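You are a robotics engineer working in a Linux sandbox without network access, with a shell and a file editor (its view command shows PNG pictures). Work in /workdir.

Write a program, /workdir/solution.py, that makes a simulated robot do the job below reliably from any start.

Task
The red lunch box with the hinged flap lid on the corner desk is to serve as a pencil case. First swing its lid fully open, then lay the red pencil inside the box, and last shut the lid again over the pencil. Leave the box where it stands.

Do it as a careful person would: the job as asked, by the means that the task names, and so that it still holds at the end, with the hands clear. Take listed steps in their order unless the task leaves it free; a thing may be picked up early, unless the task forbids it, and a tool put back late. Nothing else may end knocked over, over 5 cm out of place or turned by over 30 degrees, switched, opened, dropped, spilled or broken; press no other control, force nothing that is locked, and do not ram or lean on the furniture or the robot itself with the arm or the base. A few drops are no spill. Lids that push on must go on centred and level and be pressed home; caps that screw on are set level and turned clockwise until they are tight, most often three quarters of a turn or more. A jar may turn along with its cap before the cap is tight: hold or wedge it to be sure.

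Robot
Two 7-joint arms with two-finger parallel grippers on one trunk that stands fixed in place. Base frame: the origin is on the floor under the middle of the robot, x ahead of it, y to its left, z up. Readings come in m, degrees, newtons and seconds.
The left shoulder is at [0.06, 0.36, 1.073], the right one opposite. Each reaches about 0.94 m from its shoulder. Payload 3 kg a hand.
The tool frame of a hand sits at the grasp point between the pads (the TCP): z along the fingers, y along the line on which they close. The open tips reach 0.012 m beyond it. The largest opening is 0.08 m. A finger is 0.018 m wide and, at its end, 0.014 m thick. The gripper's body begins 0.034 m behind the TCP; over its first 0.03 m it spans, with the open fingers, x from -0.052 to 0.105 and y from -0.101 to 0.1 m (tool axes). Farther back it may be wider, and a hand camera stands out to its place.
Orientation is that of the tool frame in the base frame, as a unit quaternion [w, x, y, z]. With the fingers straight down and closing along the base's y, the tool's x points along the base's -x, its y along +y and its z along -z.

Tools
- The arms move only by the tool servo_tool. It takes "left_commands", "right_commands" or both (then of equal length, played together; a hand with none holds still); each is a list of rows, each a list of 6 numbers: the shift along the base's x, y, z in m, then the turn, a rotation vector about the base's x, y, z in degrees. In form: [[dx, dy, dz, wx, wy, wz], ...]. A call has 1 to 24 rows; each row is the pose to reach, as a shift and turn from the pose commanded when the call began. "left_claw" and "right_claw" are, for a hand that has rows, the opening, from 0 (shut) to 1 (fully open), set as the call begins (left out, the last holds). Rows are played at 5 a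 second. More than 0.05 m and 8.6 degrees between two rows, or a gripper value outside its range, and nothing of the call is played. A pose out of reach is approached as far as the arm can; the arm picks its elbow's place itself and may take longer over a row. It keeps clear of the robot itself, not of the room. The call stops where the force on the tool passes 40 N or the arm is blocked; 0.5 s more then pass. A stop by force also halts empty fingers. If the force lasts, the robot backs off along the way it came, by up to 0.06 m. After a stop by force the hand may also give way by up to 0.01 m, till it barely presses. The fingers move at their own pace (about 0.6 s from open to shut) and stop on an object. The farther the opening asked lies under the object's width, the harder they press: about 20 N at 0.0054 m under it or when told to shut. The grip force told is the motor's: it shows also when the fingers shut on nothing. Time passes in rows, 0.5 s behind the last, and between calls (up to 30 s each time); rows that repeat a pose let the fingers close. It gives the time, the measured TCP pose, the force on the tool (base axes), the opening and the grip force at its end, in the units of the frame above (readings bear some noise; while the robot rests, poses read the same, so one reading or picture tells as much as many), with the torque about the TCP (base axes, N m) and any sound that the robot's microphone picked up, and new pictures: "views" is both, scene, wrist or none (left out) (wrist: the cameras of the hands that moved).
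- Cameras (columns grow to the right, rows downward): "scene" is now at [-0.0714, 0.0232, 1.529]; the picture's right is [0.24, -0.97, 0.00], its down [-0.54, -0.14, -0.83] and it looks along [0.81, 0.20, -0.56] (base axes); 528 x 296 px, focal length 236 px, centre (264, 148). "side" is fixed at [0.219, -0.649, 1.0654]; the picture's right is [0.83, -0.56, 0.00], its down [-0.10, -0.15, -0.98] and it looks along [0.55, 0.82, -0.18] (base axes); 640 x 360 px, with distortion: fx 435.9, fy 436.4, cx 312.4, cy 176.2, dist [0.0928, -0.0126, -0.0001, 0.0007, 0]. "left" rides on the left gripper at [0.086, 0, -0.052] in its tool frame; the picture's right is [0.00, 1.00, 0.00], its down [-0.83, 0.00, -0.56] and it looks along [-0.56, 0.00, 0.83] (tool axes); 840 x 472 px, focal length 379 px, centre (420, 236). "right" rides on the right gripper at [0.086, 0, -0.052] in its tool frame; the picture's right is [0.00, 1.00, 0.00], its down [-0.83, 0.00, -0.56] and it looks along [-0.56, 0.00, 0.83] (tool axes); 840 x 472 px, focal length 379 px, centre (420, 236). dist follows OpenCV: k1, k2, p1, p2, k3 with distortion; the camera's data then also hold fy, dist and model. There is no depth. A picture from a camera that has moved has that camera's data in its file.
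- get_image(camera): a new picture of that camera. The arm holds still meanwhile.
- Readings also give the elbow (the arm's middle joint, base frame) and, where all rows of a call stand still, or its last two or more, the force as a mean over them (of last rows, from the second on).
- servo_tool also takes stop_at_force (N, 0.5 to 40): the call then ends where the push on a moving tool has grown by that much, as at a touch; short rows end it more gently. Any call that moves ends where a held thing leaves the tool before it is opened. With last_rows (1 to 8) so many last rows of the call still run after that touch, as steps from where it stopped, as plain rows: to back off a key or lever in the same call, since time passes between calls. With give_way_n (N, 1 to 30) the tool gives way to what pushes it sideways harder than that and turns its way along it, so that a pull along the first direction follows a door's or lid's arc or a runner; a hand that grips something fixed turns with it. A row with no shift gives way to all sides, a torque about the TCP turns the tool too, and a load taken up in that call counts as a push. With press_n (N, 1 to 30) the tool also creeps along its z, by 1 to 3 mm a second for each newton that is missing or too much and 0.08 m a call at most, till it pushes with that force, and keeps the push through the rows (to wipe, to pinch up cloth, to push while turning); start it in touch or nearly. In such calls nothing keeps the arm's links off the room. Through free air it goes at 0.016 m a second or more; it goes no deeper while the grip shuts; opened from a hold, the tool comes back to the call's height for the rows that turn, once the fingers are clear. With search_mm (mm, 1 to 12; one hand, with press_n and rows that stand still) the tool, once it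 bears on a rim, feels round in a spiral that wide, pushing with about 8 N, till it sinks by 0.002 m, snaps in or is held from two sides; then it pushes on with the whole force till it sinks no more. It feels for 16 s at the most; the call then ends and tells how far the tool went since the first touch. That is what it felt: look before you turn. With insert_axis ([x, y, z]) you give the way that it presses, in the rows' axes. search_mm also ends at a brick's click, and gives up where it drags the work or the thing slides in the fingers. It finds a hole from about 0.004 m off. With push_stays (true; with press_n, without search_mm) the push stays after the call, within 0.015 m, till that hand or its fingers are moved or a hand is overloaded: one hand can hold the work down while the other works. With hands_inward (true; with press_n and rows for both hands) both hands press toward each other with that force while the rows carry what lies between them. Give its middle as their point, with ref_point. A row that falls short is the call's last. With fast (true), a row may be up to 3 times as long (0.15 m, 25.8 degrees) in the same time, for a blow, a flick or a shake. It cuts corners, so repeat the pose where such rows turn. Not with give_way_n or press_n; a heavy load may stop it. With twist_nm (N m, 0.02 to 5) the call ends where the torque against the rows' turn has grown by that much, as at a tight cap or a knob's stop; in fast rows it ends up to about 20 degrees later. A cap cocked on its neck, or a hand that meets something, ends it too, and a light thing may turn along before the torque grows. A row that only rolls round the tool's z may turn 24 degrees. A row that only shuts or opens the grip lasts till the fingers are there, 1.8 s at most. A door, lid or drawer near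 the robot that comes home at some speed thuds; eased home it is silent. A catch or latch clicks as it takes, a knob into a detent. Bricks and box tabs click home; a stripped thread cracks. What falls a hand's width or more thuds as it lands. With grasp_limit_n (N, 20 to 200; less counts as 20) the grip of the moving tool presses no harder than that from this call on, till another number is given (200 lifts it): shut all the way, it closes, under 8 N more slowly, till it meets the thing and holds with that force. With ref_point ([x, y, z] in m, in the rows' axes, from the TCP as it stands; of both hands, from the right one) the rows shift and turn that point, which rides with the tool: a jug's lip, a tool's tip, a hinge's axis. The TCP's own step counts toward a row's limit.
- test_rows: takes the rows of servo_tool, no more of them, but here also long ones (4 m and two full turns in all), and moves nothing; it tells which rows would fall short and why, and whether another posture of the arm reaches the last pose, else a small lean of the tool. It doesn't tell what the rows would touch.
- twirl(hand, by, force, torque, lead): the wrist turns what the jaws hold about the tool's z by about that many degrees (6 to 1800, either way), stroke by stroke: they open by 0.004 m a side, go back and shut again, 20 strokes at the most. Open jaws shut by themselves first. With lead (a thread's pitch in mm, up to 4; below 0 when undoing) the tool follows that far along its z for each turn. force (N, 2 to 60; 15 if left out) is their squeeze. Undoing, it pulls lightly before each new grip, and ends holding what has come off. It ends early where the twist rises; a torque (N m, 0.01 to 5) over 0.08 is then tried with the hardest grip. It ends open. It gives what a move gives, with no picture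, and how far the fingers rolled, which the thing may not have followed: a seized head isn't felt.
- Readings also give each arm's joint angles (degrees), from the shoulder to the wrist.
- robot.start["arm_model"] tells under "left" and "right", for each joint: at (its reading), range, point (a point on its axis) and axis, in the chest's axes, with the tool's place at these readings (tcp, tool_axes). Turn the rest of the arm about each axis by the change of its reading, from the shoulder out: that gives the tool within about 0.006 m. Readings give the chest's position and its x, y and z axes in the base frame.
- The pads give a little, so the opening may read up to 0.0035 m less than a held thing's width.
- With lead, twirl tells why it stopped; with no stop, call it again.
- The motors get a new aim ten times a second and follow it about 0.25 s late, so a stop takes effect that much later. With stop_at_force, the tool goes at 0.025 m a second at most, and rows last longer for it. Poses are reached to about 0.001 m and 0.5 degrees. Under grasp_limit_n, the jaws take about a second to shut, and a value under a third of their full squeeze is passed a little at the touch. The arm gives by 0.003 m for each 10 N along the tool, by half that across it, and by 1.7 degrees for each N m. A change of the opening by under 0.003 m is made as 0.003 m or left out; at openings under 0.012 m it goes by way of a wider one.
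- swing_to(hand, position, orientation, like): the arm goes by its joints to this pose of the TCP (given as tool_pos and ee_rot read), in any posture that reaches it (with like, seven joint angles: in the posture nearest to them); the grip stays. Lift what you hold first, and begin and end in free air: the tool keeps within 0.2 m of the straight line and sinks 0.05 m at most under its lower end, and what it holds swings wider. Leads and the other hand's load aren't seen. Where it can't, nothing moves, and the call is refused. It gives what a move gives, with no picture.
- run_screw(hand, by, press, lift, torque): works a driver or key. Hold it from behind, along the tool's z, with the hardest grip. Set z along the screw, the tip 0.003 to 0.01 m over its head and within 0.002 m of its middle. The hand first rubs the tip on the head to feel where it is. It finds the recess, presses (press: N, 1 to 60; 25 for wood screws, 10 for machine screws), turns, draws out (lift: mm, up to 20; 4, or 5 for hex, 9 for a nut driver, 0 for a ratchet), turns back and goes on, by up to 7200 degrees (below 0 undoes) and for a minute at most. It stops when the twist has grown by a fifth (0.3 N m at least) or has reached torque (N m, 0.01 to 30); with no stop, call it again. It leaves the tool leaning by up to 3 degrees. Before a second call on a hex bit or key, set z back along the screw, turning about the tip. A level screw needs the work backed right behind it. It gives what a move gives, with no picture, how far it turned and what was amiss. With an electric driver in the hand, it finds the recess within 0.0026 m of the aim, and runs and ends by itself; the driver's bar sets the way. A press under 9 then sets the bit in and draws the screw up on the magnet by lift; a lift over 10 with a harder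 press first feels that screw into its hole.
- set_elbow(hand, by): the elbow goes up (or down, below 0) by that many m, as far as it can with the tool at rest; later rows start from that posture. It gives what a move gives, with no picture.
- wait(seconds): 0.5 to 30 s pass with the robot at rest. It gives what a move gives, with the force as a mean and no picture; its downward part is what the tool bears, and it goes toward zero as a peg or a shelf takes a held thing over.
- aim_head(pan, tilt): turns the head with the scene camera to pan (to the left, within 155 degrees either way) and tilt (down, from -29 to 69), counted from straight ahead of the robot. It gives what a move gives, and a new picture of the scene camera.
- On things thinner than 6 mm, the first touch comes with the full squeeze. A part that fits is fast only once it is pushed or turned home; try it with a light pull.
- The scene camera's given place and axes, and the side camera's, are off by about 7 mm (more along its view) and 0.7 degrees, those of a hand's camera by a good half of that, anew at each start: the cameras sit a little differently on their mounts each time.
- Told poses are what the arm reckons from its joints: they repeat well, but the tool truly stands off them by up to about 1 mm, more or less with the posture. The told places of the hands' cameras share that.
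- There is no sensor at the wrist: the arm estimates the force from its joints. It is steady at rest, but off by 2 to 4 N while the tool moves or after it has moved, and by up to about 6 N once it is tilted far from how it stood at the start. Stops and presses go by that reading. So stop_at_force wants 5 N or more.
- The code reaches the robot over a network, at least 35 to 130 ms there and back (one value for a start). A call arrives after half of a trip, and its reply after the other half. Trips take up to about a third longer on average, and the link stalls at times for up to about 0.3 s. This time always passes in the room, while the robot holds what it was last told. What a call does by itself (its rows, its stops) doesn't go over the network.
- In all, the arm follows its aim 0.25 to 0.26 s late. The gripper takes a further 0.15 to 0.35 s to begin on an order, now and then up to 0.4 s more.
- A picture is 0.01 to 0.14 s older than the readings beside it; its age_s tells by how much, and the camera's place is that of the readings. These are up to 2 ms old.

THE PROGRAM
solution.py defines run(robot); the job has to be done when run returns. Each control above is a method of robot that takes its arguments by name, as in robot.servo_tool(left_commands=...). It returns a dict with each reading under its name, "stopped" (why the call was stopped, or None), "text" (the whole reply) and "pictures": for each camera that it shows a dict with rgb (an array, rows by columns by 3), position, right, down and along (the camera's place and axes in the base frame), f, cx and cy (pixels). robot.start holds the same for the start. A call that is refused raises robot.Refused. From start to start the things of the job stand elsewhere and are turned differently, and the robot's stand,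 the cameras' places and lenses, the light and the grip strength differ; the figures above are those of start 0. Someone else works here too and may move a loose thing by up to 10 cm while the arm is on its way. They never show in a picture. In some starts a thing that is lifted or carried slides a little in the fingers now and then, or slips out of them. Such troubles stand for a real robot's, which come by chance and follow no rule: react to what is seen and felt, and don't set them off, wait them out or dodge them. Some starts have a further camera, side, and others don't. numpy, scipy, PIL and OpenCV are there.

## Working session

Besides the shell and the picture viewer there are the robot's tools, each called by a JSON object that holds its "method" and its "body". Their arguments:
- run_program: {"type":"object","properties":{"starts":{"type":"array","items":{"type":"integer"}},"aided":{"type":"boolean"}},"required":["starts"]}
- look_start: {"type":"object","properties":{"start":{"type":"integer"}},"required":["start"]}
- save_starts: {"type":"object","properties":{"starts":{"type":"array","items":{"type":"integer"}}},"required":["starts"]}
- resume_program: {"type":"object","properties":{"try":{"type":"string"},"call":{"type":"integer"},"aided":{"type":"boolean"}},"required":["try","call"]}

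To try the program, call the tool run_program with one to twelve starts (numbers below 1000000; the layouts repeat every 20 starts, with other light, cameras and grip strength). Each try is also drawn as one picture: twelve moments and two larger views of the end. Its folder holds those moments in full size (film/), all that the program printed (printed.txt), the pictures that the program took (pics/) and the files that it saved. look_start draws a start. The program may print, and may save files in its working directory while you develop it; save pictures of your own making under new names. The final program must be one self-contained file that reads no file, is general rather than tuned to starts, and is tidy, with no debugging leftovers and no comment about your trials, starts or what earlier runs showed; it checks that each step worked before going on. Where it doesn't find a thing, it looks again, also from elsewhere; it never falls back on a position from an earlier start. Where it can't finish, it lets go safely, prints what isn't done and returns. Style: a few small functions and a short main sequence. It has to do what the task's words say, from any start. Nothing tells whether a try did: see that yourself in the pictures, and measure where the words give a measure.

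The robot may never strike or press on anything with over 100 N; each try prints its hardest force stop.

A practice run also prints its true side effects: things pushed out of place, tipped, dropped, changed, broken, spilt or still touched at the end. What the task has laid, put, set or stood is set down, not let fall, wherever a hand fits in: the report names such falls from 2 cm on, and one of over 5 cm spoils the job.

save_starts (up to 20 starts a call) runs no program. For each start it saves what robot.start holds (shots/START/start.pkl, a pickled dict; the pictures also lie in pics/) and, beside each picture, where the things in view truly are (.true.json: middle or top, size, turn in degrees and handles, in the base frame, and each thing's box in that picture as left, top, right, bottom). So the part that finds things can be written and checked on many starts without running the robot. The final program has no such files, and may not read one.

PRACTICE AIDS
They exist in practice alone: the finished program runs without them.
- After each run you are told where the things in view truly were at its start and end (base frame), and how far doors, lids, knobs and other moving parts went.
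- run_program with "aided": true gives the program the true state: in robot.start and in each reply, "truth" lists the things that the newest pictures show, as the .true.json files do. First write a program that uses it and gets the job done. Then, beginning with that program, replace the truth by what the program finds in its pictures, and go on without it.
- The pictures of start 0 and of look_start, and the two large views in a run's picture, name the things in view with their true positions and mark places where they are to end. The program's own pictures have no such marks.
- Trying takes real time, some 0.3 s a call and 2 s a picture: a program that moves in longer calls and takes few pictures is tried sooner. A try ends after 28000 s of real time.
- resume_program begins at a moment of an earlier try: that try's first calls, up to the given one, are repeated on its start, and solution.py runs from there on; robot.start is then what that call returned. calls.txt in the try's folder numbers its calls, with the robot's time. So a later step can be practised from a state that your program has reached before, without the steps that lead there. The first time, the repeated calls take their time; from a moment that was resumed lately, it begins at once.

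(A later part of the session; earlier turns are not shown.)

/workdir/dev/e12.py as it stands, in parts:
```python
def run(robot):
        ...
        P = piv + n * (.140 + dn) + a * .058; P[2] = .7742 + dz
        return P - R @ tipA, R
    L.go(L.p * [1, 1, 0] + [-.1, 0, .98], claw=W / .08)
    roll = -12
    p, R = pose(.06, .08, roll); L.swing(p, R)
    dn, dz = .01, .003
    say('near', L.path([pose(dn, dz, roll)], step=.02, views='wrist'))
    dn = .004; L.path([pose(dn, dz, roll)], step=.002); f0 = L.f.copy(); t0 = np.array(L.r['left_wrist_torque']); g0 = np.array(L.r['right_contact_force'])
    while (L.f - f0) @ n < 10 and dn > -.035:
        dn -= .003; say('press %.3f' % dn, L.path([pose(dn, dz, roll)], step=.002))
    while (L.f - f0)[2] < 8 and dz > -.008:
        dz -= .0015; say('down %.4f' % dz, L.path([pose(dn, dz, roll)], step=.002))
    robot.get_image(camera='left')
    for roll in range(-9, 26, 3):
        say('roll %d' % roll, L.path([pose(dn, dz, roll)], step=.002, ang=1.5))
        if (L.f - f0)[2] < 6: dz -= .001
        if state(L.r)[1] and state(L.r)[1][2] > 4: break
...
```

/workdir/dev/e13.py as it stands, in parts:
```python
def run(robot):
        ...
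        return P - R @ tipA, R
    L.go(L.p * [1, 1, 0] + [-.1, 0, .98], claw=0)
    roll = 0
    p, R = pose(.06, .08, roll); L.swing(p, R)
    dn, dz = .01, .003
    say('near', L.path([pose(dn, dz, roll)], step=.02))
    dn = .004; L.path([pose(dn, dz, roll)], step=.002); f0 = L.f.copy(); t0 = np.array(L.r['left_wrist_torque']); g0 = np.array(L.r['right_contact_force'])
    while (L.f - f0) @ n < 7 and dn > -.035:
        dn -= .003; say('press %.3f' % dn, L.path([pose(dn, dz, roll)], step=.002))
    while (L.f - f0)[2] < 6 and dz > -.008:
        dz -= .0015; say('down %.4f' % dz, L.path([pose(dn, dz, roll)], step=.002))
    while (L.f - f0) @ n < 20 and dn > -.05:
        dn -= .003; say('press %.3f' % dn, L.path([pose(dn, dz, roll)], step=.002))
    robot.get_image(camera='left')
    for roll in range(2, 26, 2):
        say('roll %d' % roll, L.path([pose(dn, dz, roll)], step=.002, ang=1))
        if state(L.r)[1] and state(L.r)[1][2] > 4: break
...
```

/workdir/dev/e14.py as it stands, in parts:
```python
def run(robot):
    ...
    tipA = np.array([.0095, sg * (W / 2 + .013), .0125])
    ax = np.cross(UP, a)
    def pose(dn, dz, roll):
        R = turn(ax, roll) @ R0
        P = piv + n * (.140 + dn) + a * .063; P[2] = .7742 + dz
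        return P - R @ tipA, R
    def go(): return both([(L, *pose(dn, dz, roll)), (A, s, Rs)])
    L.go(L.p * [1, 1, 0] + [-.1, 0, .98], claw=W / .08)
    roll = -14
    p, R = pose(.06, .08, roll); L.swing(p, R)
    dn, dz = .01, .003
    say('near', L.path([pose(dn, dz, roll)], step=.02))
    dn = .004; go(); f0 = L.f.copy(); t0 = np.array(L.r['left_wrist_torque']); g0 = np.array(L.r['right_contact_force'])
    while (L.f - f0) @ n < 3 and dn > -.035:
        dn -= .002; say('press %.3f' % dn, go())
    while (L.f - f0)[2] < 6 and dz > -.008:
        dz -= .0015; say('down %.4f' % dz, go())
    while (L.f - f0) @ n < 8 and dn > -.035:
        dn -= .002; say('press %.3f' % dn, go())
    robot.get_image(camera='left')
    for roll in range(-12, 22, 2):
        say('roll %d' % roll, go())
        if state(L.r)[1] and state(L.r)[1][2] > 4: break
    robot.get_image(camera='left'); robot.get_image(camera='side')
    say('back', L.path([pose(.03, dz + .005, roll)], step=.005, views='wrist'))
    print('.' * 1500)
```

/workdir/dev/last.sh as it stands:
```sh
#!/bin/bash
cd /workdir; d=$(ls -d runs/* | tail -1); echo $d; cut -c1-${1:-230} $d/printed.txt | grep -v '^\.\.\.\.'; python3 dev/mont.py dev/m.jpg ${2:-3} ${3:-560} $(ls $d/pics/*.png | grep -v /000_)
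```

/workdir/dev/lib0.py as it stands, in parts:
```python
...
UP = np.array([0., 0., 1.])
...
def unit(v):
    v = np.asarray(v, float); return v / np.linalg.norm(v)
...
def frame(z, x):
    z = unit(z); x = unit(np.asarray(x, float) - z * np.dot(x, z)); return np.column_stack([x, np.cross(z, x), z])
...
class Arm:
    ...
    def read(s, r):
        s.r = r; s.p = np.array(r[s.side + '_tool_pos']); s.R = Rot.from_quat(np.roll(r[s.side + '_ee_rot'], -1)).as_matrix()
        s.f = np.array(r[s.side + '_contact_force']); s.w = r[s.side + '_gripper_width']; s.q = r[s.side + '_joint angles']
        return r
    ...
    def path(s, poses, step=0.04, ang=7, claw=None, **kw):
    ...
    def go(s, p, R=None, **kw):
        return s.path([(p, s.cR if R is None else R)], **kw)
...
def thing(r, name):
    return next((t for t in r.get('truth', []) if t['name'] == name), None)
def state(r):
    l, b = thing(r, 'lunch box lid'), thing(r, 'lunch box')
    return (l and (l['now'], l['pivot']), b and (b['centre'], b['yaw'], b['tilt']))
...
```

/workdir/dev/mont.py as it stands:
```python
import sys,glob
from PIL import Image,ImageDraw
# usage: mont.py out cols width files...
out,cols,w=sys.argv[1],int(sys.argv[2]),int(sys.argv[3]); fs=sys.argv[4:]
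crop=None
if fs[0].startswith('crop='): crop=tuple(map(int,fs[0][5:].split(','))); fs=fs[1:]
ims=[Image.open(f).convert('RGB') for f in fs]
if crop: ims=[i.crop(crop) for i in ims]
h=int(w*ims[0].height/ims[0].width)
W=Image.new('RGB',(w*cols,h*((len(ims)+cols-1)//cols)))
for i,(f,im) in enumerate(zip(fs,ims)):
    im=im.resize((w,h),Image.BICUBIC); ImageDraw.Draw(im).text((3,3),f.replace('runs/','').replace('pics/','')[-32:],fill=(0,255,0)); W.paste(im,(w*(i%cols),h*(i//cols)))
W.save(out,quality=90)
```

```bash
cd /workdir; for r in 012 011; do echo == $r; cut -c1-210 runs/${r}_start19/printed.txt | grep -v '^\.\.\.\.'; done; echo == 003; cut -c1-210 runs/003_start19/printed.txt | grep -v '^\.\.\.\.' | head -30
```

```text
== 012
grip L [0.6472 0.1553 1.1164] [0.5 0.6 0. ] R [ 0.6205 -0.1024  0.7816] [-0.3  1.  -1. ] 0.0696 0.0 ([0.7, -0.105, 0.752], -92.0, 0) []
near L [0.6882 0.0307 0.783 ] [1.3 0.3 1.7] R [ 0.6211 -0.1026  0.7816] [-0.2  0.9 -0.5] 0.0696 0.0 ([0.701, -0.105, 0.752], -92.0, 0) []
press L [0.6882 0.0109 0.783 ] [2.  8.3 0.9] R [ 0.6215 -0.1049  0.7814] [-0.3 -5.  -1.1] 0.0696 -0.0 ([0.701, -0.109, 0.752], -92.0, 0) []
down 0.004 L [0.6882 0.0109 0.7792] [2.  8.4 2.3] R [ 0.6216 -0.1057  0.7813] [-0.6 -6.  -1.2] 0.0696 -0.0 ([0.701, -0.11, 0.752], -93.0, 0) []
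down 0.008 L [0.6885 0.011  0.7765] [1.7 7.1 4.8] R [ 0.6217 -0.1053  0.7814] [-0.8 -4.2 -0.9] 0.0696 0.0 ([0.701, -0.109, 0.752], -93.0, 0) []
down 0.012 L [0.6892 0.0107 0.7761] [0.6 7.5 9.8] R [ 0.6216 -0.1054  0.7814] [-0.5 -4.3 -1. ] 0.0696 0.0 ([0.701, -0.109, 0.752], -93.0, 0) []
down 0.015 L [0.6894 0.0106 0.776 ] [-1.1  7.6 15.6] R [ 0.6217 -0.1054  0.7815] [ 0.1 -4.1 -0.8] 0.0696 0.0 ([0.701, -0.11, 0.752], -93.0, 0) []
open 0.4 L [0.6903 0.0103 0.776 ] [-0.3  7.  15.5] R [ 0.6216 -0.1054  0.7818] [ 1.1 -3.1 -0.8] 0.0696 0.0 ([0.701, -0.11, 0.752], -93.0, 0) []
open 0.8 L [0.6902 0.0102 0.7759] [-0.8  7.2 16.1] R [ 0.6214 -0.1055  0.7823] [ 1.7 -2.6 -1.9] 0.0696 0.0 ([0.701, -0.11, 0.752], -93.0, 1) []
open 1.2 L [0.6903 0.0102 0.7759] [-1.3  6.7 16. ] R [ 0.6217 -0.1057  0.7824] [ 2.7 -2.2 -2.3] 0.0696 0.0 ([0.701, -0.11, 0.753], -93.0, 1) []
open 1.6 L [0.6902 0.01   0.776 ] [-0.1  5.5 15.3] R [ 0.6218 -0.1057  0.7834] [ 1.  -2.7 -4.3] 0.0696 0.1 ([0.701, -0.11, 0.753], -93.0, 1) []
open 2 L [0.6895 0.0094 0.7761] [-0.5  5.7 15.8] R [ 0.6214 -0.1064  0.7833] [ 2.8 -3.5 -6.3] 0.0696 0.1 ([0.701, -0.111, 0.753], -93.0, 1) []
open 2.5 L [0.6898 0.0096 0.7761] [ 0.3  5.8 15.5] R [ 0.6219 -0.1062  0.7841] [ 2.8 -3.  -7.5] 0.0696 0.1 ([0.701, -0.111, 0.754], -93.0, 1) []
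open 3 L [0.6899 0.0099 0.7761] [ 0.2  6.3 15.3] R [ 0.6215 -0.1056  0.785 ] [ 2.9 -3.4 -7.8] 0.0696 0.1 ([0.701, -0.111, 0.754], -93.0, 2) []
open 4 L [0.6895 0.0092 0.7764] [-0.1  5.7 15.5] R [ 0.6211 -0.1064  0.7866] [ 3.7 -3.2 -9.4] 0.0696 0.1 ([0.7, -0.112, 0.755], -93.0, 2) []
open 6 L [0.6899 0.0097 0.7766] [-0.1  6.5 15.9] R [ 0.6216 -0.1054  0.7927] [ 0.3 -2.2 -8.7] 0.0696 0.1 ([0.701, -0.112, 0.759], -93.0, 4) []
open 9 L [0.6905 0.0098 0.7761] [ 1.4  5.9 15.2] R [ 0.6229 -0.1043  0.8017] [-0.6 -1.3 -8. ] 0.0696 0.1 ([0.701, -0.113, 0.765], -92.0, 8) []
   !! stopped in row 4 (right hand): the held thing left the tool; the comma []
open 14 L [0.6954 0.0194 0.7761] [ 5.3  5.7 20.7] R [ 0.6293 -0.1096  0.8206] [0.6 0.  0. ] 0.0 -0.0 ([0.715, -0.103, 0.755], -93.0, 2) []
open 20 L [0.6905 0.012  0.772 ] [ 0.4 -0.9  0.3] R [ 0.6307 -0.0991  0.8307] [-1.8 -0.4  0.2] 0.0 -0.0 ([0.719, -0.109, 0.752], -88.0, 0) []
release L [0.6905 0.012  0.7719] [ 0.4 -0.9  0.3] R [ 0.6306 -0.0991  0.8306] [-1.7 -0.6  0.1] 0.0795 -0.0 ([0.719, -0.109, 0.752], -88.0, 0) []
back L [0.6906 0.0119 0.7718] [ 0.3 -0.8  0.4] R [ 0.5905 -0.098   0.8302] [ 0.  -0.6 -0.7] 0.0795 -0.0 ([0.719, -0.109, 0.752], -88.0, 0) []
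== 011
0 L [0.6903 0.0016 0.7762] [ 2.2 15.1  6.5] R -0.2328 [  0.3 -11.9   1.1] W 234.4 (0.0, [[0.626, -0.116, 0.781]]) ([0.698, -0.118, 0.752], -92.0, 0) []
push 0 L [ 6.915e-01 -3.000e-04  7.766e-01] [ 1.4 19.6  7.2] R -0.2343 [  0.4 -14.4   1.4] W 234.0 (0.0, [[0.626, -0.117, 0.781]]) ([0.698, -0.12, 0.752], -92.0, 0) []
push 1 L [ 0.6916 -0.002   0.7766] [ 0.5 22.1  7.8] R -0.2359 [  0.3 -16.6   2.2] W 233.9 (0.0, [[0.626, -0.119, 0.781]]) ([0.698, -0.121, 0.752], -92.0, 0) []
push 2 L [ 0.6928 -0.0041  0.7767] [ 1.2 24.9  7.9] R -0.2382 [ -0.3 -20.1   3.4] W 234.1 (0.0, [[0.627, -0.121, 0.781]]) ([0.699, -0.124, 0.752], -92.0, 0) []
push 3 L [ 0.6937 -0.0061  0.7766] [ 1.9 27.7  7.7] R -0.24 [ -0.7 -23.    3.9] W 233.9 (0.0, [[0.628, -0.123, 0.781]]) ([0.7, -0.126, 0.752], -92.0, 0) []
push 4 L [ 0.6941 -0.006   0.7769] [1.2 1.  0.2] R -0.2405 [-0.7 -1.3 -0.5] W 234.5 (-0.0, [[0.626, -0.125, 0.781]]) ([0.698, -0.126, 0.752], -91.0, 0) []
push 5 L [ 0.6946 -0.0079  0.7768] [1.  5.9 2.1] R -0.2419 [-0.6 -4.1 -0.1] W 234.0 (-0.0, [[0.627, -0.125, 0.781]]) ([0.699, -0.128, 0.752], -92.0, 0) []
push 6 L [ 0.6946 -0.0099  0.777 ] [1.4 9.3 2.1] R -0.2437 [-0.6 -6.8  0.7] W 233.8 (0.0, [[0.626, -0.127, 0.781]]) ([0.698, -0.129, 0.752], -92.0, 0) []
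push 7 L [ 0.6954 -0.0122  0.777 ] [ 0.8 12.9  2.1] R -0.2458 [-1.1 -9.8  1.5] W 233.6 (0.0, [[0.627, -0.129, 0.781]]) ([0.699, -0.132, 0.752], -92.0, 0) []
up 0 L [ 0.6957 -0.0123  0.7775] [ 0.9 12.3  0.1] R -0.2458 [ -1.2 -10.    1.6] W 233.5 (0.0, [[0.627, -0.129, 0.781]]) ([0.699, -0.132, 0.752], -92.0, 0) []
up 1 L [ 0.6954 -0.0124  0.7788] [ 1.  12.1 -0.9] R -0.2461 [ -1.2 -10.6   1.6] W 233.7 (0.0, [[0.627, -0.129, 0.782]]) ([0.699, -0.132, 0.752], -92.0, 1) []
up 2 L [ 0.695  -0.0127  0.7813] [ 0.9 12.1 -1.1] R -0.2465 [ -1.3 -10.9   1.5] W 233.8 (0.0, [[0.627, -0.129, 0.783]]) ([0.699, -0.132, 0.754], -92.0, 1) []
up 3 L [ 0.6949 -0.0122  0.7834] [ 0.6 11.3 -1.7] R -0.2464 [ -1.2 -10.8   1.3] W 234.2 (0.0, [[0.627, -0.129, 0.784]]) ([0.699, -0.131, 0.755], -92.0, 2) []
== 003
   !! stopped in row 15 (left hand): the arm was blocked; the commanded pose is now the measured one []
   !! stopped in row 2 (left hand): the arm was blocked; the commanded pose is now the measured one []
at t 10.5 p [ 0.6227 -0.1028  0.7861] err [-0.3  0.1  0.1] f [ 0.6  2.4 -0.2] w 0.0801 stop None [] ((-0.0, [0.776, -0.107, 0.775]), ([0.705, -0.105, 0.752], -91.0, 0))
grip t 13.1 p [ 0.6225 -0.1028  0.7864] err [-0.5  0.1  0.4] f [ 0.8  2.6 -0.3] w 0.0699 stop None [] ((-0.0, [0.776, -0.107, 0.775]), ([0.705, -0.105, 0.752], -91.0, 0))
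19.8
open 3 t 14.1 p [ 0.6238 -0.1024  0.7934] err [ 0.   0.5 -0.2] f [ 1.7  2.6 -2.4] w 0.0699 stop None [] ((0.0, [0.776, -0.107, 0.774]), ([0.704, -0.105, 0.755], -92.0, 3))
open 8 t 15.7 p [ 0.6263 -0.1027  0.8063] err [0.3 0.3 0.1] f [ 0.1  1.5 -0.9] w 0.0699 stop None [] ((0.0, [0.776, -0.107, 0.773]), ([0.703, -0.105, 0.76], -91.0, 8))
open 18 t 17.9 p [ 0.6335 -0.1031  0.8308] err [-0.   0.1  0.2] f [-0.2  3.2 -1.9] w 0.0699 stop None [] ((0.0, [0.774, -0.108, 0.77]), ([0.7, -0.106, 0.771], -92.0, 19))
   !! stopped in row 5 (right hand): the held thing left the tool; the commanded pose is now the measured one []
open 30 t 19.5 p [ 0.6413 -0.1037  0.8457] err [0. 0. 0.] f [-1.   0.   0.2] w 0.0603 stop stopped in row 5 (right hand): the held thing left the tool; the commanded pose is now the measured one [] ((-0.0, [0.7
release t 21.5 p [ 0.6479 -0.1039  0.8572] err [-0.2 -0.3 -0.4] f [-1.2  1.  -0.2] w 0.0801 stop None [] ((-0.0, [0.767, -0.107, 0.775]), ([0.696, -0.106, 0.752], -90.0, 0))
back t 22.5 p [ 0.6418 -0.1039  0.8969] err [ 0.7 -0.5 -0. ] f [ 1.3  1.6 -0.5] w 0.0801 stop None [] ((-0.0, [0.767, -0.107, 0.775]), ([0.696, -0.106, 0.752], -90.0, 0))
((-0.0, [0.767, -0.107, 0.775]), ([0.696, -0.106, 0.752], -90.0, 0))
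```

```bash
cd /workdir; python3 dev/mont.py dev/m.jpg 2 800 crop=250,250,590,472 runs/016_start19/pics/0[1-9]*_left.png runs/012_start19/pics/0[1-9]*_right.png; ls runs/016_start19/pics runs/012_start19/pics
```

```text
runs/012_start19/pics:
000_left.json
000_left.png
000_right.json
000_right.png
000_scene.json
000_scene.png
000_side.json
000_side.png
031_left.json
031_left.png
032_right.json
032_right.png
034_right.json
034_right.png

runs/016_start19/pics:
000_left.json
000_left.png
000_right.json
000_right.png
000_scene.json
000_scene.png
000_side.json
000_side.png
025_left.json
025_left.png
046_left.json
046_left.png
047_side.json
047_side.png
048_left.json
048_left.png
```

View /workdir/dev/m.jpg

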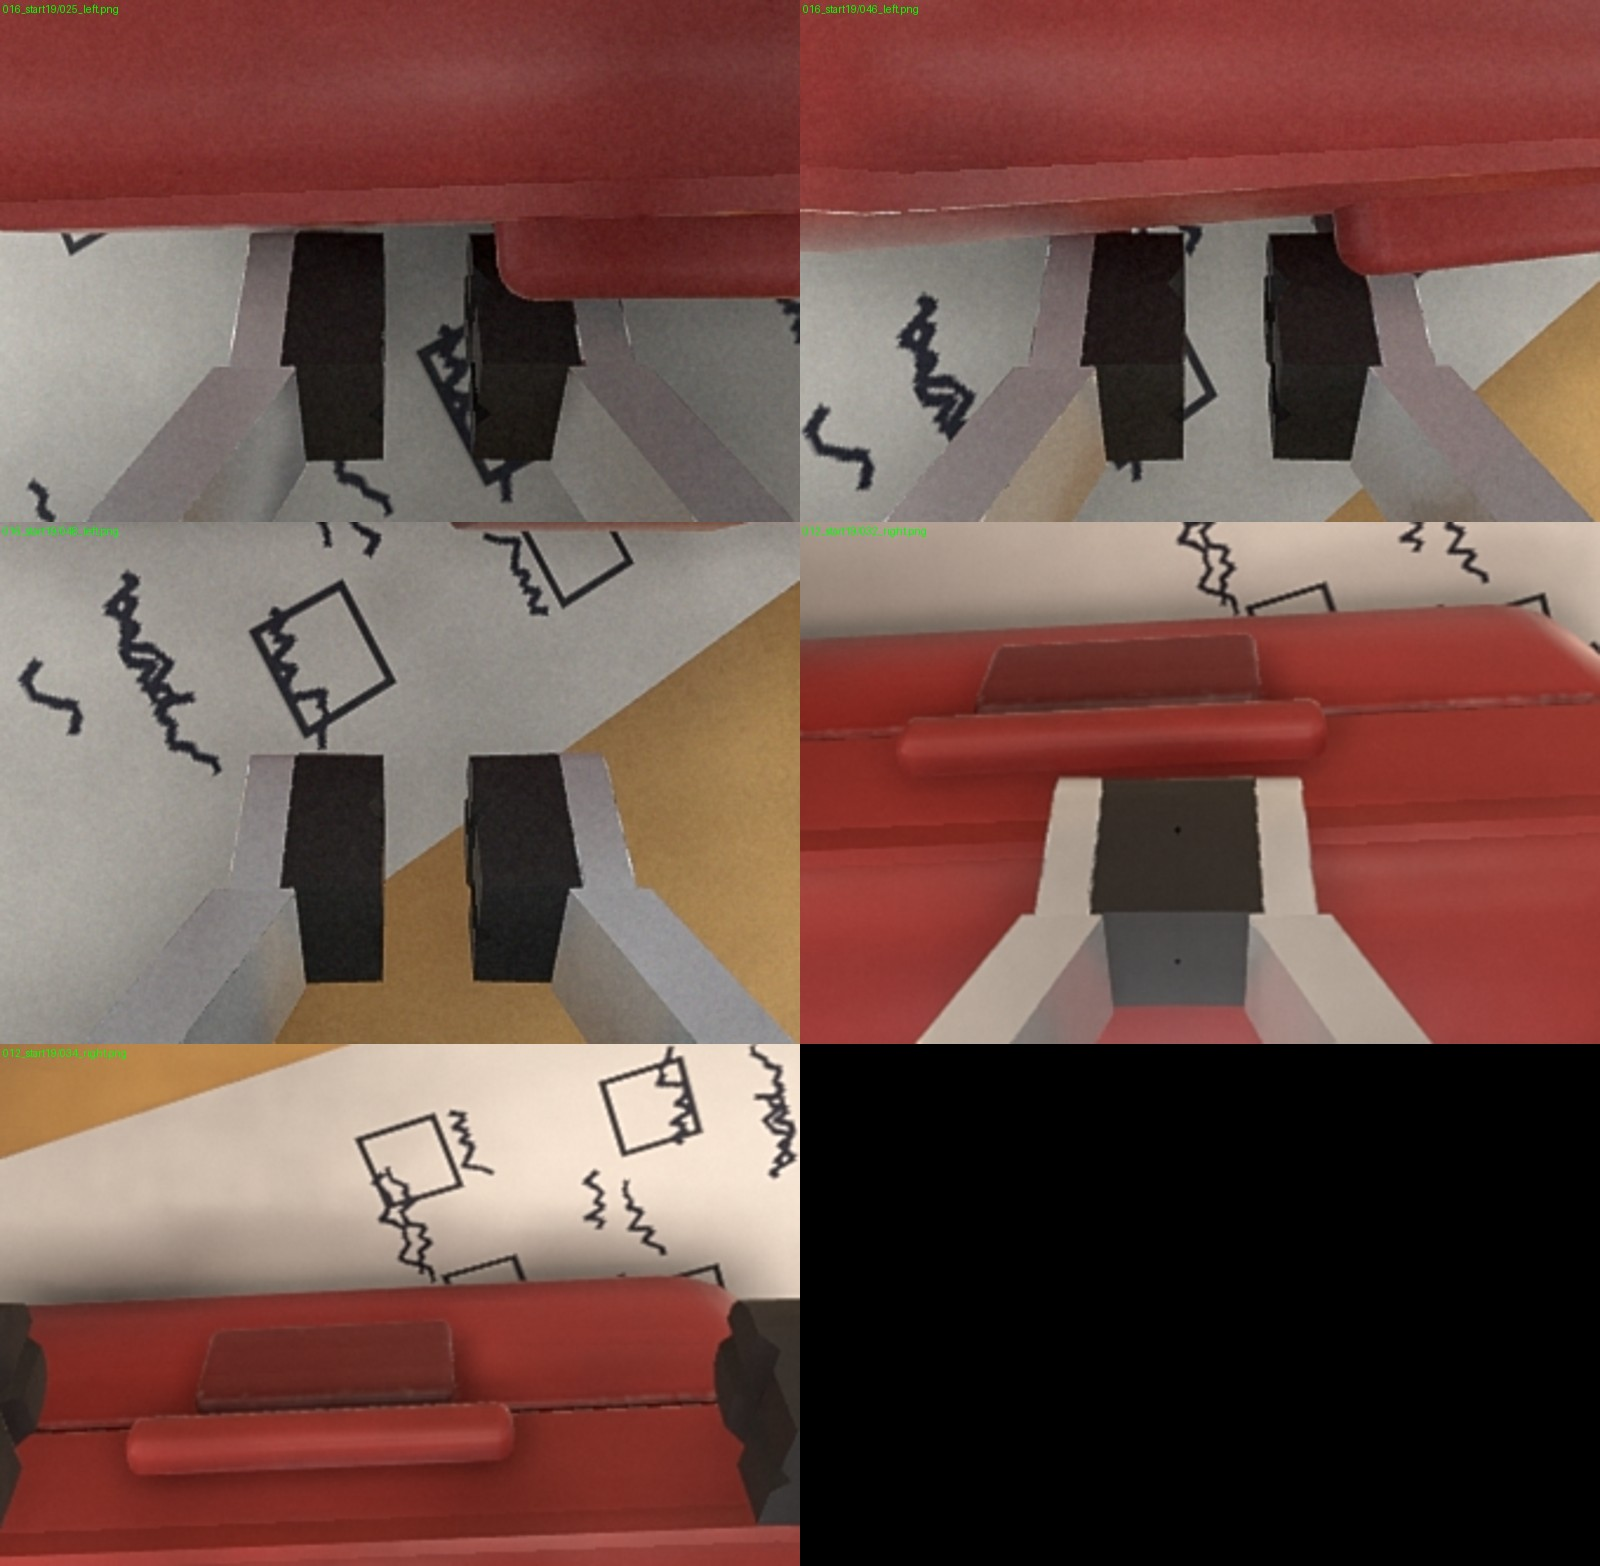

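```bash
cd /workdir; python3 - <<'EOF'
s=open('dev/e14.py').read()
s=s.replace("while (L.f - f0) @ n < 3 and","while (L.f - f0) @ n < 10 and").replace("while (L.f - f0) @ n < 8 and dn > -.035:","while (L.f - f0) @ n < 22 and dn > -.05:").replace("dn -= .002;","dn -= .003;")
s=s.replace("roll = -14","roll = -10").replace("range(-12, 22, 2)","range(-8, 22, 2)").replace("< 6 and dz","< 7 and dz")
open('dev/e15.py','w').write(s)
EOF
cat dev/lib0.py dev/e15.py > solution.py
```

```text
(no output)
```

{"method": "run_program", "body": {"starts": [19], "aided": true}}

```text
start 19: the program ran to its end; ended at 54 s after 41 calls; force stops 2, the hardest at 40 N; side effects: none; picture: runs/017_start19/film.png
truly, at the start (base frame, m): lunch box lid middle [0.695, -0.105, 0.797], turned to -0.0 degrees (shut 0.0, open 105.0); pencil middle [0.551, 0.116, 0.734], turned -130.0 degrees; fleece wrap middle [0.77, -0.461, 0.79], its own corners [[1.067, -0.541, 0.765], [0.585, -0.187, 0.658], [0.689, -0.447, 0.42], [0.968, -0.583, 0.594]], 17% lying open; mug cover middle [0.865, 0.179, 0.834], turned 0.0 degrees; lunch box middle [0.698, -0.105, 0.752], turned -91.0 degrees; circuit sketch middle [0.607, 0.164, 0.73], its own corners [[0.499, 0.182, 0.73], [0.581, 0.058, 0.73], [0.714, 0.146, 0.73], [0.633, 0.27, 0.73]], 100% lying open; timing sketch middle [0.662, -0.068, 0.73], its own corners [[0.641, -0.221, 0.73], [0.791, -0.152, 0.73], [0.682, 0.084, 0.73], [0.532, 0.015, 0.731]], 100% lying open; mug middle [0.847, 0.182, 0.773], turned 170.0 degrees; memory card box middle [0.719, 0.331, 0.741], turned 20.0 degrees; silver first monitor middle [0.975, 0.389, 1.245], turned to 0.0 degrees (shut 0.0, open 25.0); test wire middle [0.834,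 0.184, 0.731]; coaster middle [0.719, 0.331, 0.732], turned 0.0 degrees; pen middle [0.871, -0.2, 0.734], turned 0.0 degrees
truly, at the end (base frame, m): lunch box lid middle [0.694, -0.108, 0.797], turned to -0.0 degrees (shut 0.0, open 105.0); timing sketch middle [0.663, -0.069, 0.73], its own corners [[0.644, -0.222, 0.73], [0.793, -0.152, 0.73], [0.682, 0.084, 0.73], [0.533, 0.013, 0.731]], 100% lying open; lunch box middle [0.696, -0.108, 0.752], turned -92.0 degrees; pen middle [0.871, -0.2, 0.734], turned 0.0 degrees; circuit sketch middle [0.607, 0.164, 0.73], its own corners [[0.499, 0.182, 0.73], [0.581, 0.058, 0.73], [0.714, 0.146, 0.73], [0.633, 0.27, 0.73]], 100% lying open; mug middle [0.847, 0.182, 0.773], turned 170.0 degrees; mug cover middle [0.865, 0.179, 0.834], turned 0.0 degrees; test wire middle [0.834, 0.184, 0.731]; fleece wrap middle [0.77, -0.461, 0.79], its own corners [[1.067, -0.541, 0.765], [0.585, -0.187, 0.658], [0.689, -0.447, 0.42], [0.968, -0.583, 0.594]], 17% lying open; office chair seat middle [0.915, -0.376, 0.556], turned to -0.0 degrees (shut 0.0, open 360.0); memory card box middle [0.719, 0.331, 0.741], turned 20.0 degrees; coaster middle [0.719, 0.331, 0.732], turned 0.0 degrees; keyboard middle [1.175, 0.016, 0.741], turned 0.0 degrees
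truly, parts that move: lunch box lid turns from 0 (shut) to 105 (open) degrees: -0 at the start, -0 to -0 on the way, -0 at the end; silver first monitor turns from 0 (shut) to 25 (open) degrees: 0 at the start, 0 to 0 on the way, 0 at the end; office chair seat turns from 0 (shut) to 360 (open) degrees: -0 at the start, -0 to -0 on the way, -0 at the end
6] -0.0 ([0.708, -0.112, 0.752], -93.0, 1) []
roll 10 Lf [18.9 -1.4 -4.3] T [-0.21  0.15  0.2 ] Rf [-20.4  -1.3   3.3] err [ 9.5 -2.5 -3.5] -0.0 ([0.708, -0.111, 0.753], -93.0, 1) []
roll 12 Lf [18.4 -0.7 -3.6] T [-0.07  0.04  0.28] Rf [-20.3  -1.1   3.2] err [ 9.6 -2.9 -3.9] -0.0 ([0.707, -0.111, 0.753], -93.0, 2) []
roll 14 Lf [18.4  0.4 -3.6] T [-0.04  0.08  0.  ] Rf [-20.7  -1.    2.9] err [ 9.5 -2.9 -3.5] -0.0 ([0.707, -0.111, 0.754], -93.0, 2) []
roll 16 Lf [18.7 -0.3 -3.9] T [ 0.05 -0.06  0.18] Rf [-20.3  -1.    2.6] err [ 9.8 -2.9 -3. ] -0.0 ([0.707, -0.112, 0.755], -93.0, 3) []
roll 18 Lf [18.3 -1.1 -4.1] T [-0.11 -0.03  0.08] Rf [-20.4  -1.1   2.4] err [10.2 -3.  -2.8] -0.0 ([0.706, -0.112, 0.755], -93.0, 3) []
roll 20 Lf [18.4 -1.1 -4.2] T [-0.01  0.04  0.08] Rf [-20.9  -1.    2.4] err [10.1 -2.7 -3.7] -0.0 ([0.706, -0.112, 0.755], -92.0, 4) []
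back Lf [-3.7 -1.5 -1. ] T [-0.01  0.09 -0.03] Rf [-1.1 -0.7 -1. ] err [-0.8 -0.2  0.2] -0.0 ([0.696, -0.108, 0.752], -92.0, 0) []
............................................................................................................................................................................................................................................................................................................................................................................................................................................................................................................................................................................................................................................................................................................................................................................................................................................................................................................................................................................................................................................................................................................................................................................................................................................................................................................................................................................................................................................................................................................................................................
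```

```bash
cd /workdir; bash dev/last.sh 260 2 700
```

```text
runs/017_start19
stop Lf [-0.1 -0.6  0.4] T [0.13 0.07 0.02] Rf [ 0.1  1.4 -0.8] err [-0.1  0.  -0.1] -0.0 ([0.698, -0.105, 0.752], -91.0, 0) []
near Lf [ 0.1 -1.8  1.2] T [-0.11 -0.08  0.06] Rf [ 1.1  1.9 -0.1] err [-0.3 -0.  -0. ] -0.0 ([0.698, -0.105, 0.752], -91.0, 0) []
press 0.001 Lf [-0.4  0.1  0.6] T [0.1  0.03 0.04] Rf [ 0.1 -0.   0.2] err [-0.1  0.2 -0.2] -0.0 ([0.698, -0.105, 0.752], -91.0, 0) []
press -0.002 Lf [0.1 0.2 0.8] T [ 0.02 -0.08  0.06] Rf [0.  0.  0.1] err [ 0.3  0.  -0.1] -0.0 ([0.698, -0.105, 0.752], -92.0, 0) []
press -0.005 Lf [ 2.9  0.6 -0.4] T [ 0.18 -0.12 -0.01] Rf [-2.3  0.1  0.2] err [ 0.9 -0.5 -0. ] -0.0 ([0.7, -0.105, 0.752], -92.0, 0) []
press -0.008 Lf [6.7 1.  0.1] T [ 0.17 -0.13  0.05] Rf [-4.9 -0.2  1.1] err [ 2.6 -0.8  0.2] -0.0 ([0.701, -0.105, 0.752], -92.0, 0) []
press -0.011 Lf [9.1 1.3 0.2] T [ 0.07 -0.12  0.  ] Rf [-7.9 -0.4  1.8] err [ 4.1 -1.7  0.2] -0.0 ([0.703, -0.106, 0.752], -92.0, 0) []
press -0.014 Lf [12.2  1.7  0.9] T [ 0.06 -0.13  0.08] Rf [-11.5  -0.9   2.5] err [ 5.6 -2.   0.4] -0.0 ([0.704, -0.107, 0.752], -92.0, 0) []
down 0.0015 Lf [10.8  0.7  1.5] T [ 0.15 -0.08  0.07] Rf [-11.4  -1.    2.3] err [ 5.4 -2.2  0.8] -0.0 ([0.704, -0.107, 0.752], -92.0, 0) []
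down 0.0000 Lf [12.1  2.2  5. ] T [ 0.12 -0.09  0.02] Rf [-12.1  -0.6   2.3] err [ 5.2 -2.7  2.1] -0.0 ([0.704, -0.108, 0.752], -92.0, 0) []
down -0.0015 Lf [12.3  2.2  7.1] T [ 0.13 -0.11  0.03] Rf [-12.1  -0.7   2.3] err [ 5.2 -2.7  3.5] -0.0 ([0.704, -0.108, 0.752], -92.0, 0) []
   !! stopped in row 2 (left hand): the force on the tool passed i
press -0.017 Lf [14.7  1.5  8.3] T [ 0.03 -0.19  0.18] Rf [-16.7  -1.    2.3] err [ 6.3 -3.3  3.5] -0.0 ([0.706, -0.108, 0.752], -92.0, 0) []
press -0.020 Lf [19.4  2.2 10.2] T [ 0.1  -0.18  0.14] Rf [-18.4  -1.3   3.4] err [ 7.7 -3.8  3.6] -0.0 ([0.707, -0.109, 0.752], -92.0, 0) []
press -0.023 Lf [22.3  2.9 10.3] T [ 0.07 -0.04  0.17] Rf [-20.9  -1.1   3.9] err [ 9.4 -4.4  3.3] -0.0 ([0.709, -0.11, 0.752], -93.0, 0) []
roll -8 Lf [20.4  0.6 10. ] T [-0.17 -0.07  0.11] Rf [-21.8  -1.1   4.3] err [ 8.9 -3.8  2.8] 0.0 ([0.709, -0.109, 0.752], -92.0, 0) []
   !! stopped in row 3 (left hand): the force on the tool passed i
roll -6 Lf [17.3  1.3 -2.6] T [0.11 0.19 0.28] Rf [-19.5  -0.6   4.5] err [ 8.8 -3.4 -3.3] -0.0 ([0.708, -0.111, 0.752], -93.0, 0) []
roll -4 Lf [18.8  1.7 -3.7] T [ 0.1  -0.    0.14] Rf [-20.7  -0.7   4.4] err [ 8.8 -2.8 -3.4] -0.0 ([0.708, -0.111, 0.752], -93.0, 0) []
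roll -2 Lf [18.   1.2 -3.5] T [0.27 0.02 0.26] Rf [-19.9  -0.5   4.3] err [ 9.2 -3.2 -3.6] -0.0 ([0.708, -0.111, 0.752], -93.0, 0) []
roll 0 Lf [17.3  0.8 -3.3] T [0.08 0.11 0.19] Rf [-19.8  -0.7   4.2] err [ 9.4 -3.4 -3.1] -0.0 ([0.708, -0.111, 0.752], -93.0, 0) []
roll 2 Lf [17.4  0.1 -3.3] T [0.08 0.09 0.33] Rf [-20.1  -0.9   4.2] err [ 9.1 -2.3 -3.1] -0.0 ([0.708, -0.111, 0.752], -93.0, 0) []
roll 4 Lf [17.2 -0.1 -3.7] T [0.04 0.07 0.23] Rf [-20.4  -1.    3.8] err [ 9.3 -2.9 -2.9] -0.0 ([0.708, -0.111, 0.752], -93.0, 0) []
roll 6 Lf [17.5 -0.7 -4.4] T [-0.07  0.15  0.22] Rf [-20.5  -1.5   3.7] err [ 9.2 -3.5 -3.9] -0.0 ([0.708, -0.111, 0.752], -93.0, 0) []
roll 8 Lf [17.7 -0.7 -4.9] T [-0.06  0.06  0.27] Rf [-20.9  -1.3   3.5] err [ 9.4 -3.6 -3.6] -0.0 ([0.708, -0.112, 0.752], -93.0, 1) []
roll 10 Lf [18.9 -1.4 -4.3] T [-0.21  0.15  0.2 ] Rf [-20.4  -1.3   3.3] err [ 9.5 -2.5 -3.5] -0.0 ([0.708, -0.111, 0.753], -93.0, 1) []
roll 12 Lf [18.4 -0.7 -3.6] T [-0.07  0.04  0.28] Rf [-20.3  -1.1   3.2] err [ 9.6 -2.9 -3.9] -0.0 ([0.707, -0.111, 0.753], -93.0, 2) []
roll 14 Lf [18.4  0.4 -3.6] T [-0.04  0.08  0.  ] Rf [-20.7  -1.    2.9] err [ 9.5 -2.9 -3.5] -0.0 ([0.707, -0.111, 0.754], -93.0, 2) []
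roll 16 Lf [18.7 -0.3 -3.9] T [ 0.05 -0.06  0.18] Rf [-20.3  -1.    2.6] err [ 9.8 -2.9 -3. ] -0.0 ([0.707, -0.112, 0.755], -93.0, 3) []
roll 18 Lf [18.3 -1.1 -4.1] T [-0.11 -0.03  0.08] Rf [-20.4  -1.1   2.4] err [10.2 -3.  -2.8] -0.0 ([0.706, -0.112, 0.755], -93.0, 3) []
roll 20 Lf [18.4 -1.1 -4.2] T [-0.01  0.04  0.08] Rf [-20.9  -1.    2.4] err [10.1 -2.7 -3.7] -0.0 ([0.706, -0.112, 0.755], -92.0, 4) []
back Lf [-3.7 -1.5 -1. ] T [-0.01  0.09 -0.03] Rf [-1.1 -0.7 -1. ] err [-0.8 -0.2  0.2] -0.0 ([0.696, -0.108, 0.752], -92.0, 0) []
```

```bash
cd /workdir; cat > dev/e16.py <<'EOF'
def run(robot):
    L, A = Arm(robot, 'left'), Arm(robot, 'right')
    lid = thing(robot.start, 'lunch box lid')
    piv = np.array(lid['pivot']); h = np.array(lid['handles'][0]); n = unit((h - piv) * [1, 1, 0]); a = -np.cross(UP, n)
    B = np.array([n, a, UP]); ax = np.cross(n, UP)
    def tilted(u, deg): return frame(u * np.sin(np.radians(deg)) - UP * np.cos(np.radians(deg)), UP)
    def say(t, r):
        L.read(r); A.read(r); s = state(r)
        print(t, 'Lf', np.round(B @ L.f, 1), 'Lz', L.p[2], 'Rf', np.round(B @ A.f, 1), 'T', np.round(B @ np.array(r['right_wrist_torque']), 2), 'Rz', A.p[2], 'w', A.w, r['right_finger_force'], s[0] and s[0][0], s[1], [l for l in r['text'].split('\n') if 'click' in l or 'thud' in l])
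    R0 = frame(-UP, n)
    p0 = h + n * .007 + UP * .001
    A.go(p0 + n * .01 + UP * .1, R0)
    A.go(p0 + n * .01, R0, step=.02)
    A.go(p0, R0, step=.003)
    for claw, lim in ((.8, 200), (.6, 200), (.3, 200), (0, 200), (0, 199), (0, 100), (0, 60)):
        say('grip %s %s' % (claw, lim), A.path([(p0, R0)] * 6, claw=claw, grasp_limit_n=lim))
    say('open', A.path([(p0, R0)] * 4, claw=1, grasp_limit_n=200))
    for z in (.778, .775, .773, .771, .769):
        p0[2] = z; say('down %s' % z, A.go(p0, step=.002))
        say('  grip', A.path([(p0, R0)] * 6, claw=0, grasp_limit_n=20))
        if z < .772: robot.get_image(camera='right')
        A.path([(p0, R0)] * 4, claw=1)
    print('.' * 1500)
EOF
cat dev/lib0.py dev/e16.py > solution.py
```

```text
(no output)
```

{"method": "run_program", "body": {"starts": [19], "aided": true}}

```text
start 19: the program ran to its end; ended at 48 s after 28 calls; force stops 0; side effects: none; picture: runs/018_start19/film.png
truly, at the start (base frame, m): lunch box lid middle [0.695, -0.105, 0.797], turned to -0.0 degrees (shut 0.0, open 105.0); pencil middle [0.551, 0.116, 0.734], turned -130.0 degrees; fleece wrap middle [0.77, -0.461, 0.79], its own corners [[1.067, -0.541, 0.765], [0.585, -0.187, 0.658], [0.689, -0.447, 0.42], [0.968, -0.583, 0.594]], 17% lying open; mug cover middle [0.865, 0.179, 0.834], turned 0.0 degrees; lunch box middle [0.698, -0.105, 0.752], turned -91.0 degrees; circuit sketch middle [0.607, 0.164, 0.73], its own corners [[0.499, 0.182, 0.73], [0.581, 0.058, 0.73], [0.714, 0.146, 0.73], [0.633, 0.27, 0.73]], 100% lying open; timing sketch middle [0.662, -0.068, 0.73], its own corners [[0.641, -0.221, 0.73], [0.791, -0.152, 0.73], [0.682, 0.084, 0.73], [0.532, 0.015, 0.731]], 100% lying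 open; mug middle [0.847, 0.182, 0.773], turned 170.0 degrees; memory card box middle [0.719, 0.331, 0.741], turned 20.0 degrees; silver first monitor middle [0.975, 0.389, 1.245], turned to 0.0 degrees (shut 0.0, open 25.0); test wire middle [0.834, 0.184, 0.731]; coaster middle [0.719, 0.331, 0.732], turned 0.0 degrees; pen middle [0.871, -0.2, 0.734], turned 0.0 degrees
truly, at the end (base frame, m): lunch box lid middle [0.696, -0.106, 0.797], turned to -0.0 degrees (shut 0.0, open 105.0); pencil middle [0.551, 0.116, 0.734], turned -130.0 degrees; timing sketch middle [0.662, -0.068, 0.73], its own corners [[0.641, -0.221, 0.73], [0.791, -0.152, 0.73], [0.682, 0.084, 0.73], [0.533, 0.015, 0.731]], 100% lying open; lunch box middle [0.699, -0.106, 0.752], turned -92.0 degrees; pen middle [0.871, -0.2, 0.734], turned 0.0 degrees; circuit sketch middle [0.607, 0.164, 0.73], its own corners [[0.499, 0.182, 0.73], [0.581, 0.058, 0.73], [0.714, 0.146, 0.73], [0.633, 0.27, 0.73]], 100% lying open; test wire middle [0.834, 0.184, 0.731]; mug cover middle [0.865, 0.179, 0.834], turned 0.0 degrees; mug middle [0.847, 0.182, 0.773], turned 170.0 degrees; fleece wrap middle [0.77, -0.461, 0.79], its own corners [[1.067, -0.541, 0.765], [0.585, -0.187, 0.658], [0.689, -0.447, 0.42], [0.968, -0.583, 0.594]], 17% lying open; memory card box middle [0.719, 0.331, 0.741], turned 20.0 degrees; silver first monitor middle [0.975, 0.389, 1.245], turned to 0.0 degrees (shut 0.0, open 25.0); coaster middle [0.719, 0.331, 0.732], turned 0.0 degrees
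truly, parts that move: lunch box lid turns from 0 (shut) to 105 (open) degrees: -0 at the start, -0 to -0 on the way, -0 at the end; silver first monitor turns from 0 (shut) to 25 (open) degrees: 0 at the start, 0 to 0 on the way, 0 at the end
Lz 1.1164 Rf [-0.4  0.8  0.1] T [ 0.02  0.05 -0.31] Rz 0.7747 w 0.0699 19.6 -0.0 ([0.698, -0.105, 0.752], -91.0, 0) []
down 0.773 Lf [-0.3  0.1  0.2] Lz 1.1164 Rf [-0.4  0.7 -0.3] T [ 0.1 -0.  -0.3] Rz 0.7733 w 0.0798 0.0 -0.0 ([0.698, -0.106, 0.752], -92.0, 0) []
  grip Lf [-0.3  0.2  0.2] Lz 1.1164 Rf [-0.2  0.6 -0.2] T [ 0.08 -0.02 -0.29] Rz 0.7733 w 0.0699 19.4 -0.0 ([0.698, -0.106, 0.752], -92.0, 0) []
down 0.771 Lf [-0.4  0.1  0.2] Lz 1.1164 Rf [-0.1  0.7 -0.6] T [-0.04 -0.12 -0.18] Rz 0.7711 w 0.0798 0.1 -0.0 ([0.698, -0.106, 0.752], -92.0, 0) []
  grip Lf [-0.4  0.1  0.2] Lz 1.1164 Rf [-0.3  1.  -0.5] T [ 0.01 -0.   -0.29] Rz 0.7707 w 0.0546 16.6 0.0 ([0.699, -0.106, 0.752], -92.0, 0) []
down 0.769 Lf [-0.4  0.1  0.2] Lz 1.1164 Rf [-0.3  0.9 -0.5] T [-0.07 -0.12 -0.19] Rz 0.7691 w 0.0798 0.0 -0.0 ([0.699, -0.106, 0.752], -92.0, 0) []
  grip Lf [-0.4  0.1  0.1] Lz 1.1164 Rf [-0.1  1.1 -0.4] T [-0.05 -0.2  -0.2 ] Rz 0.7685 w 0.0522 16.5 0.0 ([0.699, -0.106, 0.752], -92.0, 0) []
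............................................................................................................................................................................................................................................................................................................................................................................................................................................................................................................................................................................................................................................................................................................................................................................................................................................................................................................................................................................................................................................................................................................................................................................................................................................................................................................................................................................................................................................................................................................................................................
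```

```bash
cd /workdir; bash dev/last.sh 260 2 800
```

```text
runs/018_start19
grip 0.8 200 Lf [-0.3  0.1  0.1] Lz 1.1164 Rf [ 0.7  1.  -0.8] T [ 0.14 -0.03 -0.24] Rz 0.7818 w 0.0696 39.8 -0.0 ([0.698, -0.105, 0.752], -91.0, 0) []
grip 0.6 200 Lf [-0.2  0.1  0.1] Lz 1.1164 Rf [ 0.7  1.1 -0.7] T [ 0.13 -0.02 -0.23] Rz 0.7818 w 0.0696 40.3 -0.0 ([0.698, -0.105, 0.752], -91.0, 0) []
grip 0.3 200 Lf [-0.2  0.1  0.1] Lz 1.1164 Rf [ 0.6  0.9 -0.7] T [ 0.13 -0.04 -0.24] Rz 0.7818 w 0.0696 40.3 -0.0 ([0.698, -0.105, 0.752], -91.0, 0) []
grip 0 200 Lf [-0.2  0.1  0.1] Lz 1.1164 Rf [ 0.6  1.  -0.6] T [ 0.14 -0.03 -0.24] Rz 0.7818 w 0.0696 40.6 -0.0 ([0.698, -0.105, 0.752], -91.0, 0) []
grip 0 199 Lf [-0.3  0.1  0.2] Lz 1.1164 Rf [ 0.5  0.9 -0.7] T [ 0.13 -0.02 -0.24] Rz 0.7818 w 0.0696 40.2 -0.0 ([0.698, -0.105, 0.752], -91.0, 0) []
grip 0 100 Lf [-0.3  0.1  0.2] Lz 1.1164 Rf [ 0.7  0.9 -0.8] T [ 0.14 -0.05 -0.23] Rz 0.7818 w 0.0696 40.1 -0.0 ([0.698, -0.105, 0.752], -91.0, 0) []
grip 0 60 Lf [-0.3  0.2  0.1] Lz 1.1164 Rf [ 0.6  0.8 -0.8] T [ 0.12 -0.02 -0.24] Rz 0.7818 w 0.0696 40.7 -0.0 ([0.698, -0.105, 0.752], -91.0, 0) []
open Lf [-0.2  0.2  0.1] Lz 1.1164 Rf [ 0.6  0.8 -0.9] T [ 0.14 -0.03 -0.23] Rz 0.7818 w 0.0795 0.0 -0.0 ([0.698, -0.105, 0.752], -91.0, 0) []
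down 0.778 Lf [-0.3  0.2  0.2] Lz 1.1164 Rf [ 0.9  0.9 -0.4] T [ 0.03  0.01 -0.18] Rz 0.7779 w 0.0795 0.1 -0.0 ([0.698, -0.105, 0.752], -91.0, 0) []
  grip Lf [-0.3  0.2  0.1] Lz 1.1164 Rf [ 0.7  1.  -0.4] T [ 0.02  0.03 -0.18] Rz 0.7779 w 0.0699 20.4 -0.0 ([0.698, -0.105, 0.752], -91.0, 0) []
down 0.775 Lf [-0.3  0.1  0.1] Lz 1.1163 Rf [-0.5  0.6  0. ] T [ 0.02  0.05 -0.32] Rz 0.7746 w 0.0798 0.1 -0.0 ([0.698, -0.105, 0.752], -91.0, 0) []
  grip Lf [-0.3  0.1  0.1] Lz 1.1164 Rf [-0.4  0.8  0.1] T [ 0.02  0.05 -0.31] Rz 0.7747 w 0.0699 19.6 -0.0 ([0.698, -0.105, 0.752], -91.0, 0) []
down 0.773 Lf [-0.3  0.1  0.2] Lz 1.1164 Rf [-0.4  0.7 -0.3] T [ 0.1 -0.  -0.3] Rz 0.7733 w 0.0798 0.0 -0.0 ([0.698, -0.106, 0.752], -92.0, 0) []
  grip Lf [-0.3  0.2  0.2] Lz 1.1164 Rf [-0.2  0.6 -0.2] T [ 0.08 -0.02 -0.29] Rz 0.7733 w 0.0699 19.4 -0.0 ([0.698, -0.106, 0.752], -92.0, 0) []
down 0.771 Lf [-0.4  0.1  0.2] Lz 1.1164 Rf [-0.1  0.7 -0.6] T [-0.04 -0.12 -0.18] Rz 0.7711 w 0.0798 0.1 -0.0 ([0.698, -0.106, 0.752], -92.0, 0) []
  grip Lf [-0.4  0.1  0.2] Lz 1.1164 Rf [-0.3  1.  -0.5] T [ 0.01 -0.   -0.29] Rz 0.7707 w 0.0546 16.6 0.0 ([0.699, -0.106, 0.752], -92.0, 0) []
down 0.769 Lf [-0.4  0.1  0.2] Lz 1.1164 Rf [-0.3  0.9 -0.5] T [-0.07 -0.12 -0.19] Rz 0.7691 w 0.0798 0.0 -0.0 ([0.699, -0.106, 0.752], -92.0, 0) []
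  grip Lf [-0.4  0.1  0.1] Lz 1.1164 Rf [-0.1  1.1 -0.4] T [-0.05 -0.2  -0.2 ] Rz 0.7685 w 0.0522 16.5 0.0 ([0.699, -0.106, 0.752], -92.0, 0) []
```

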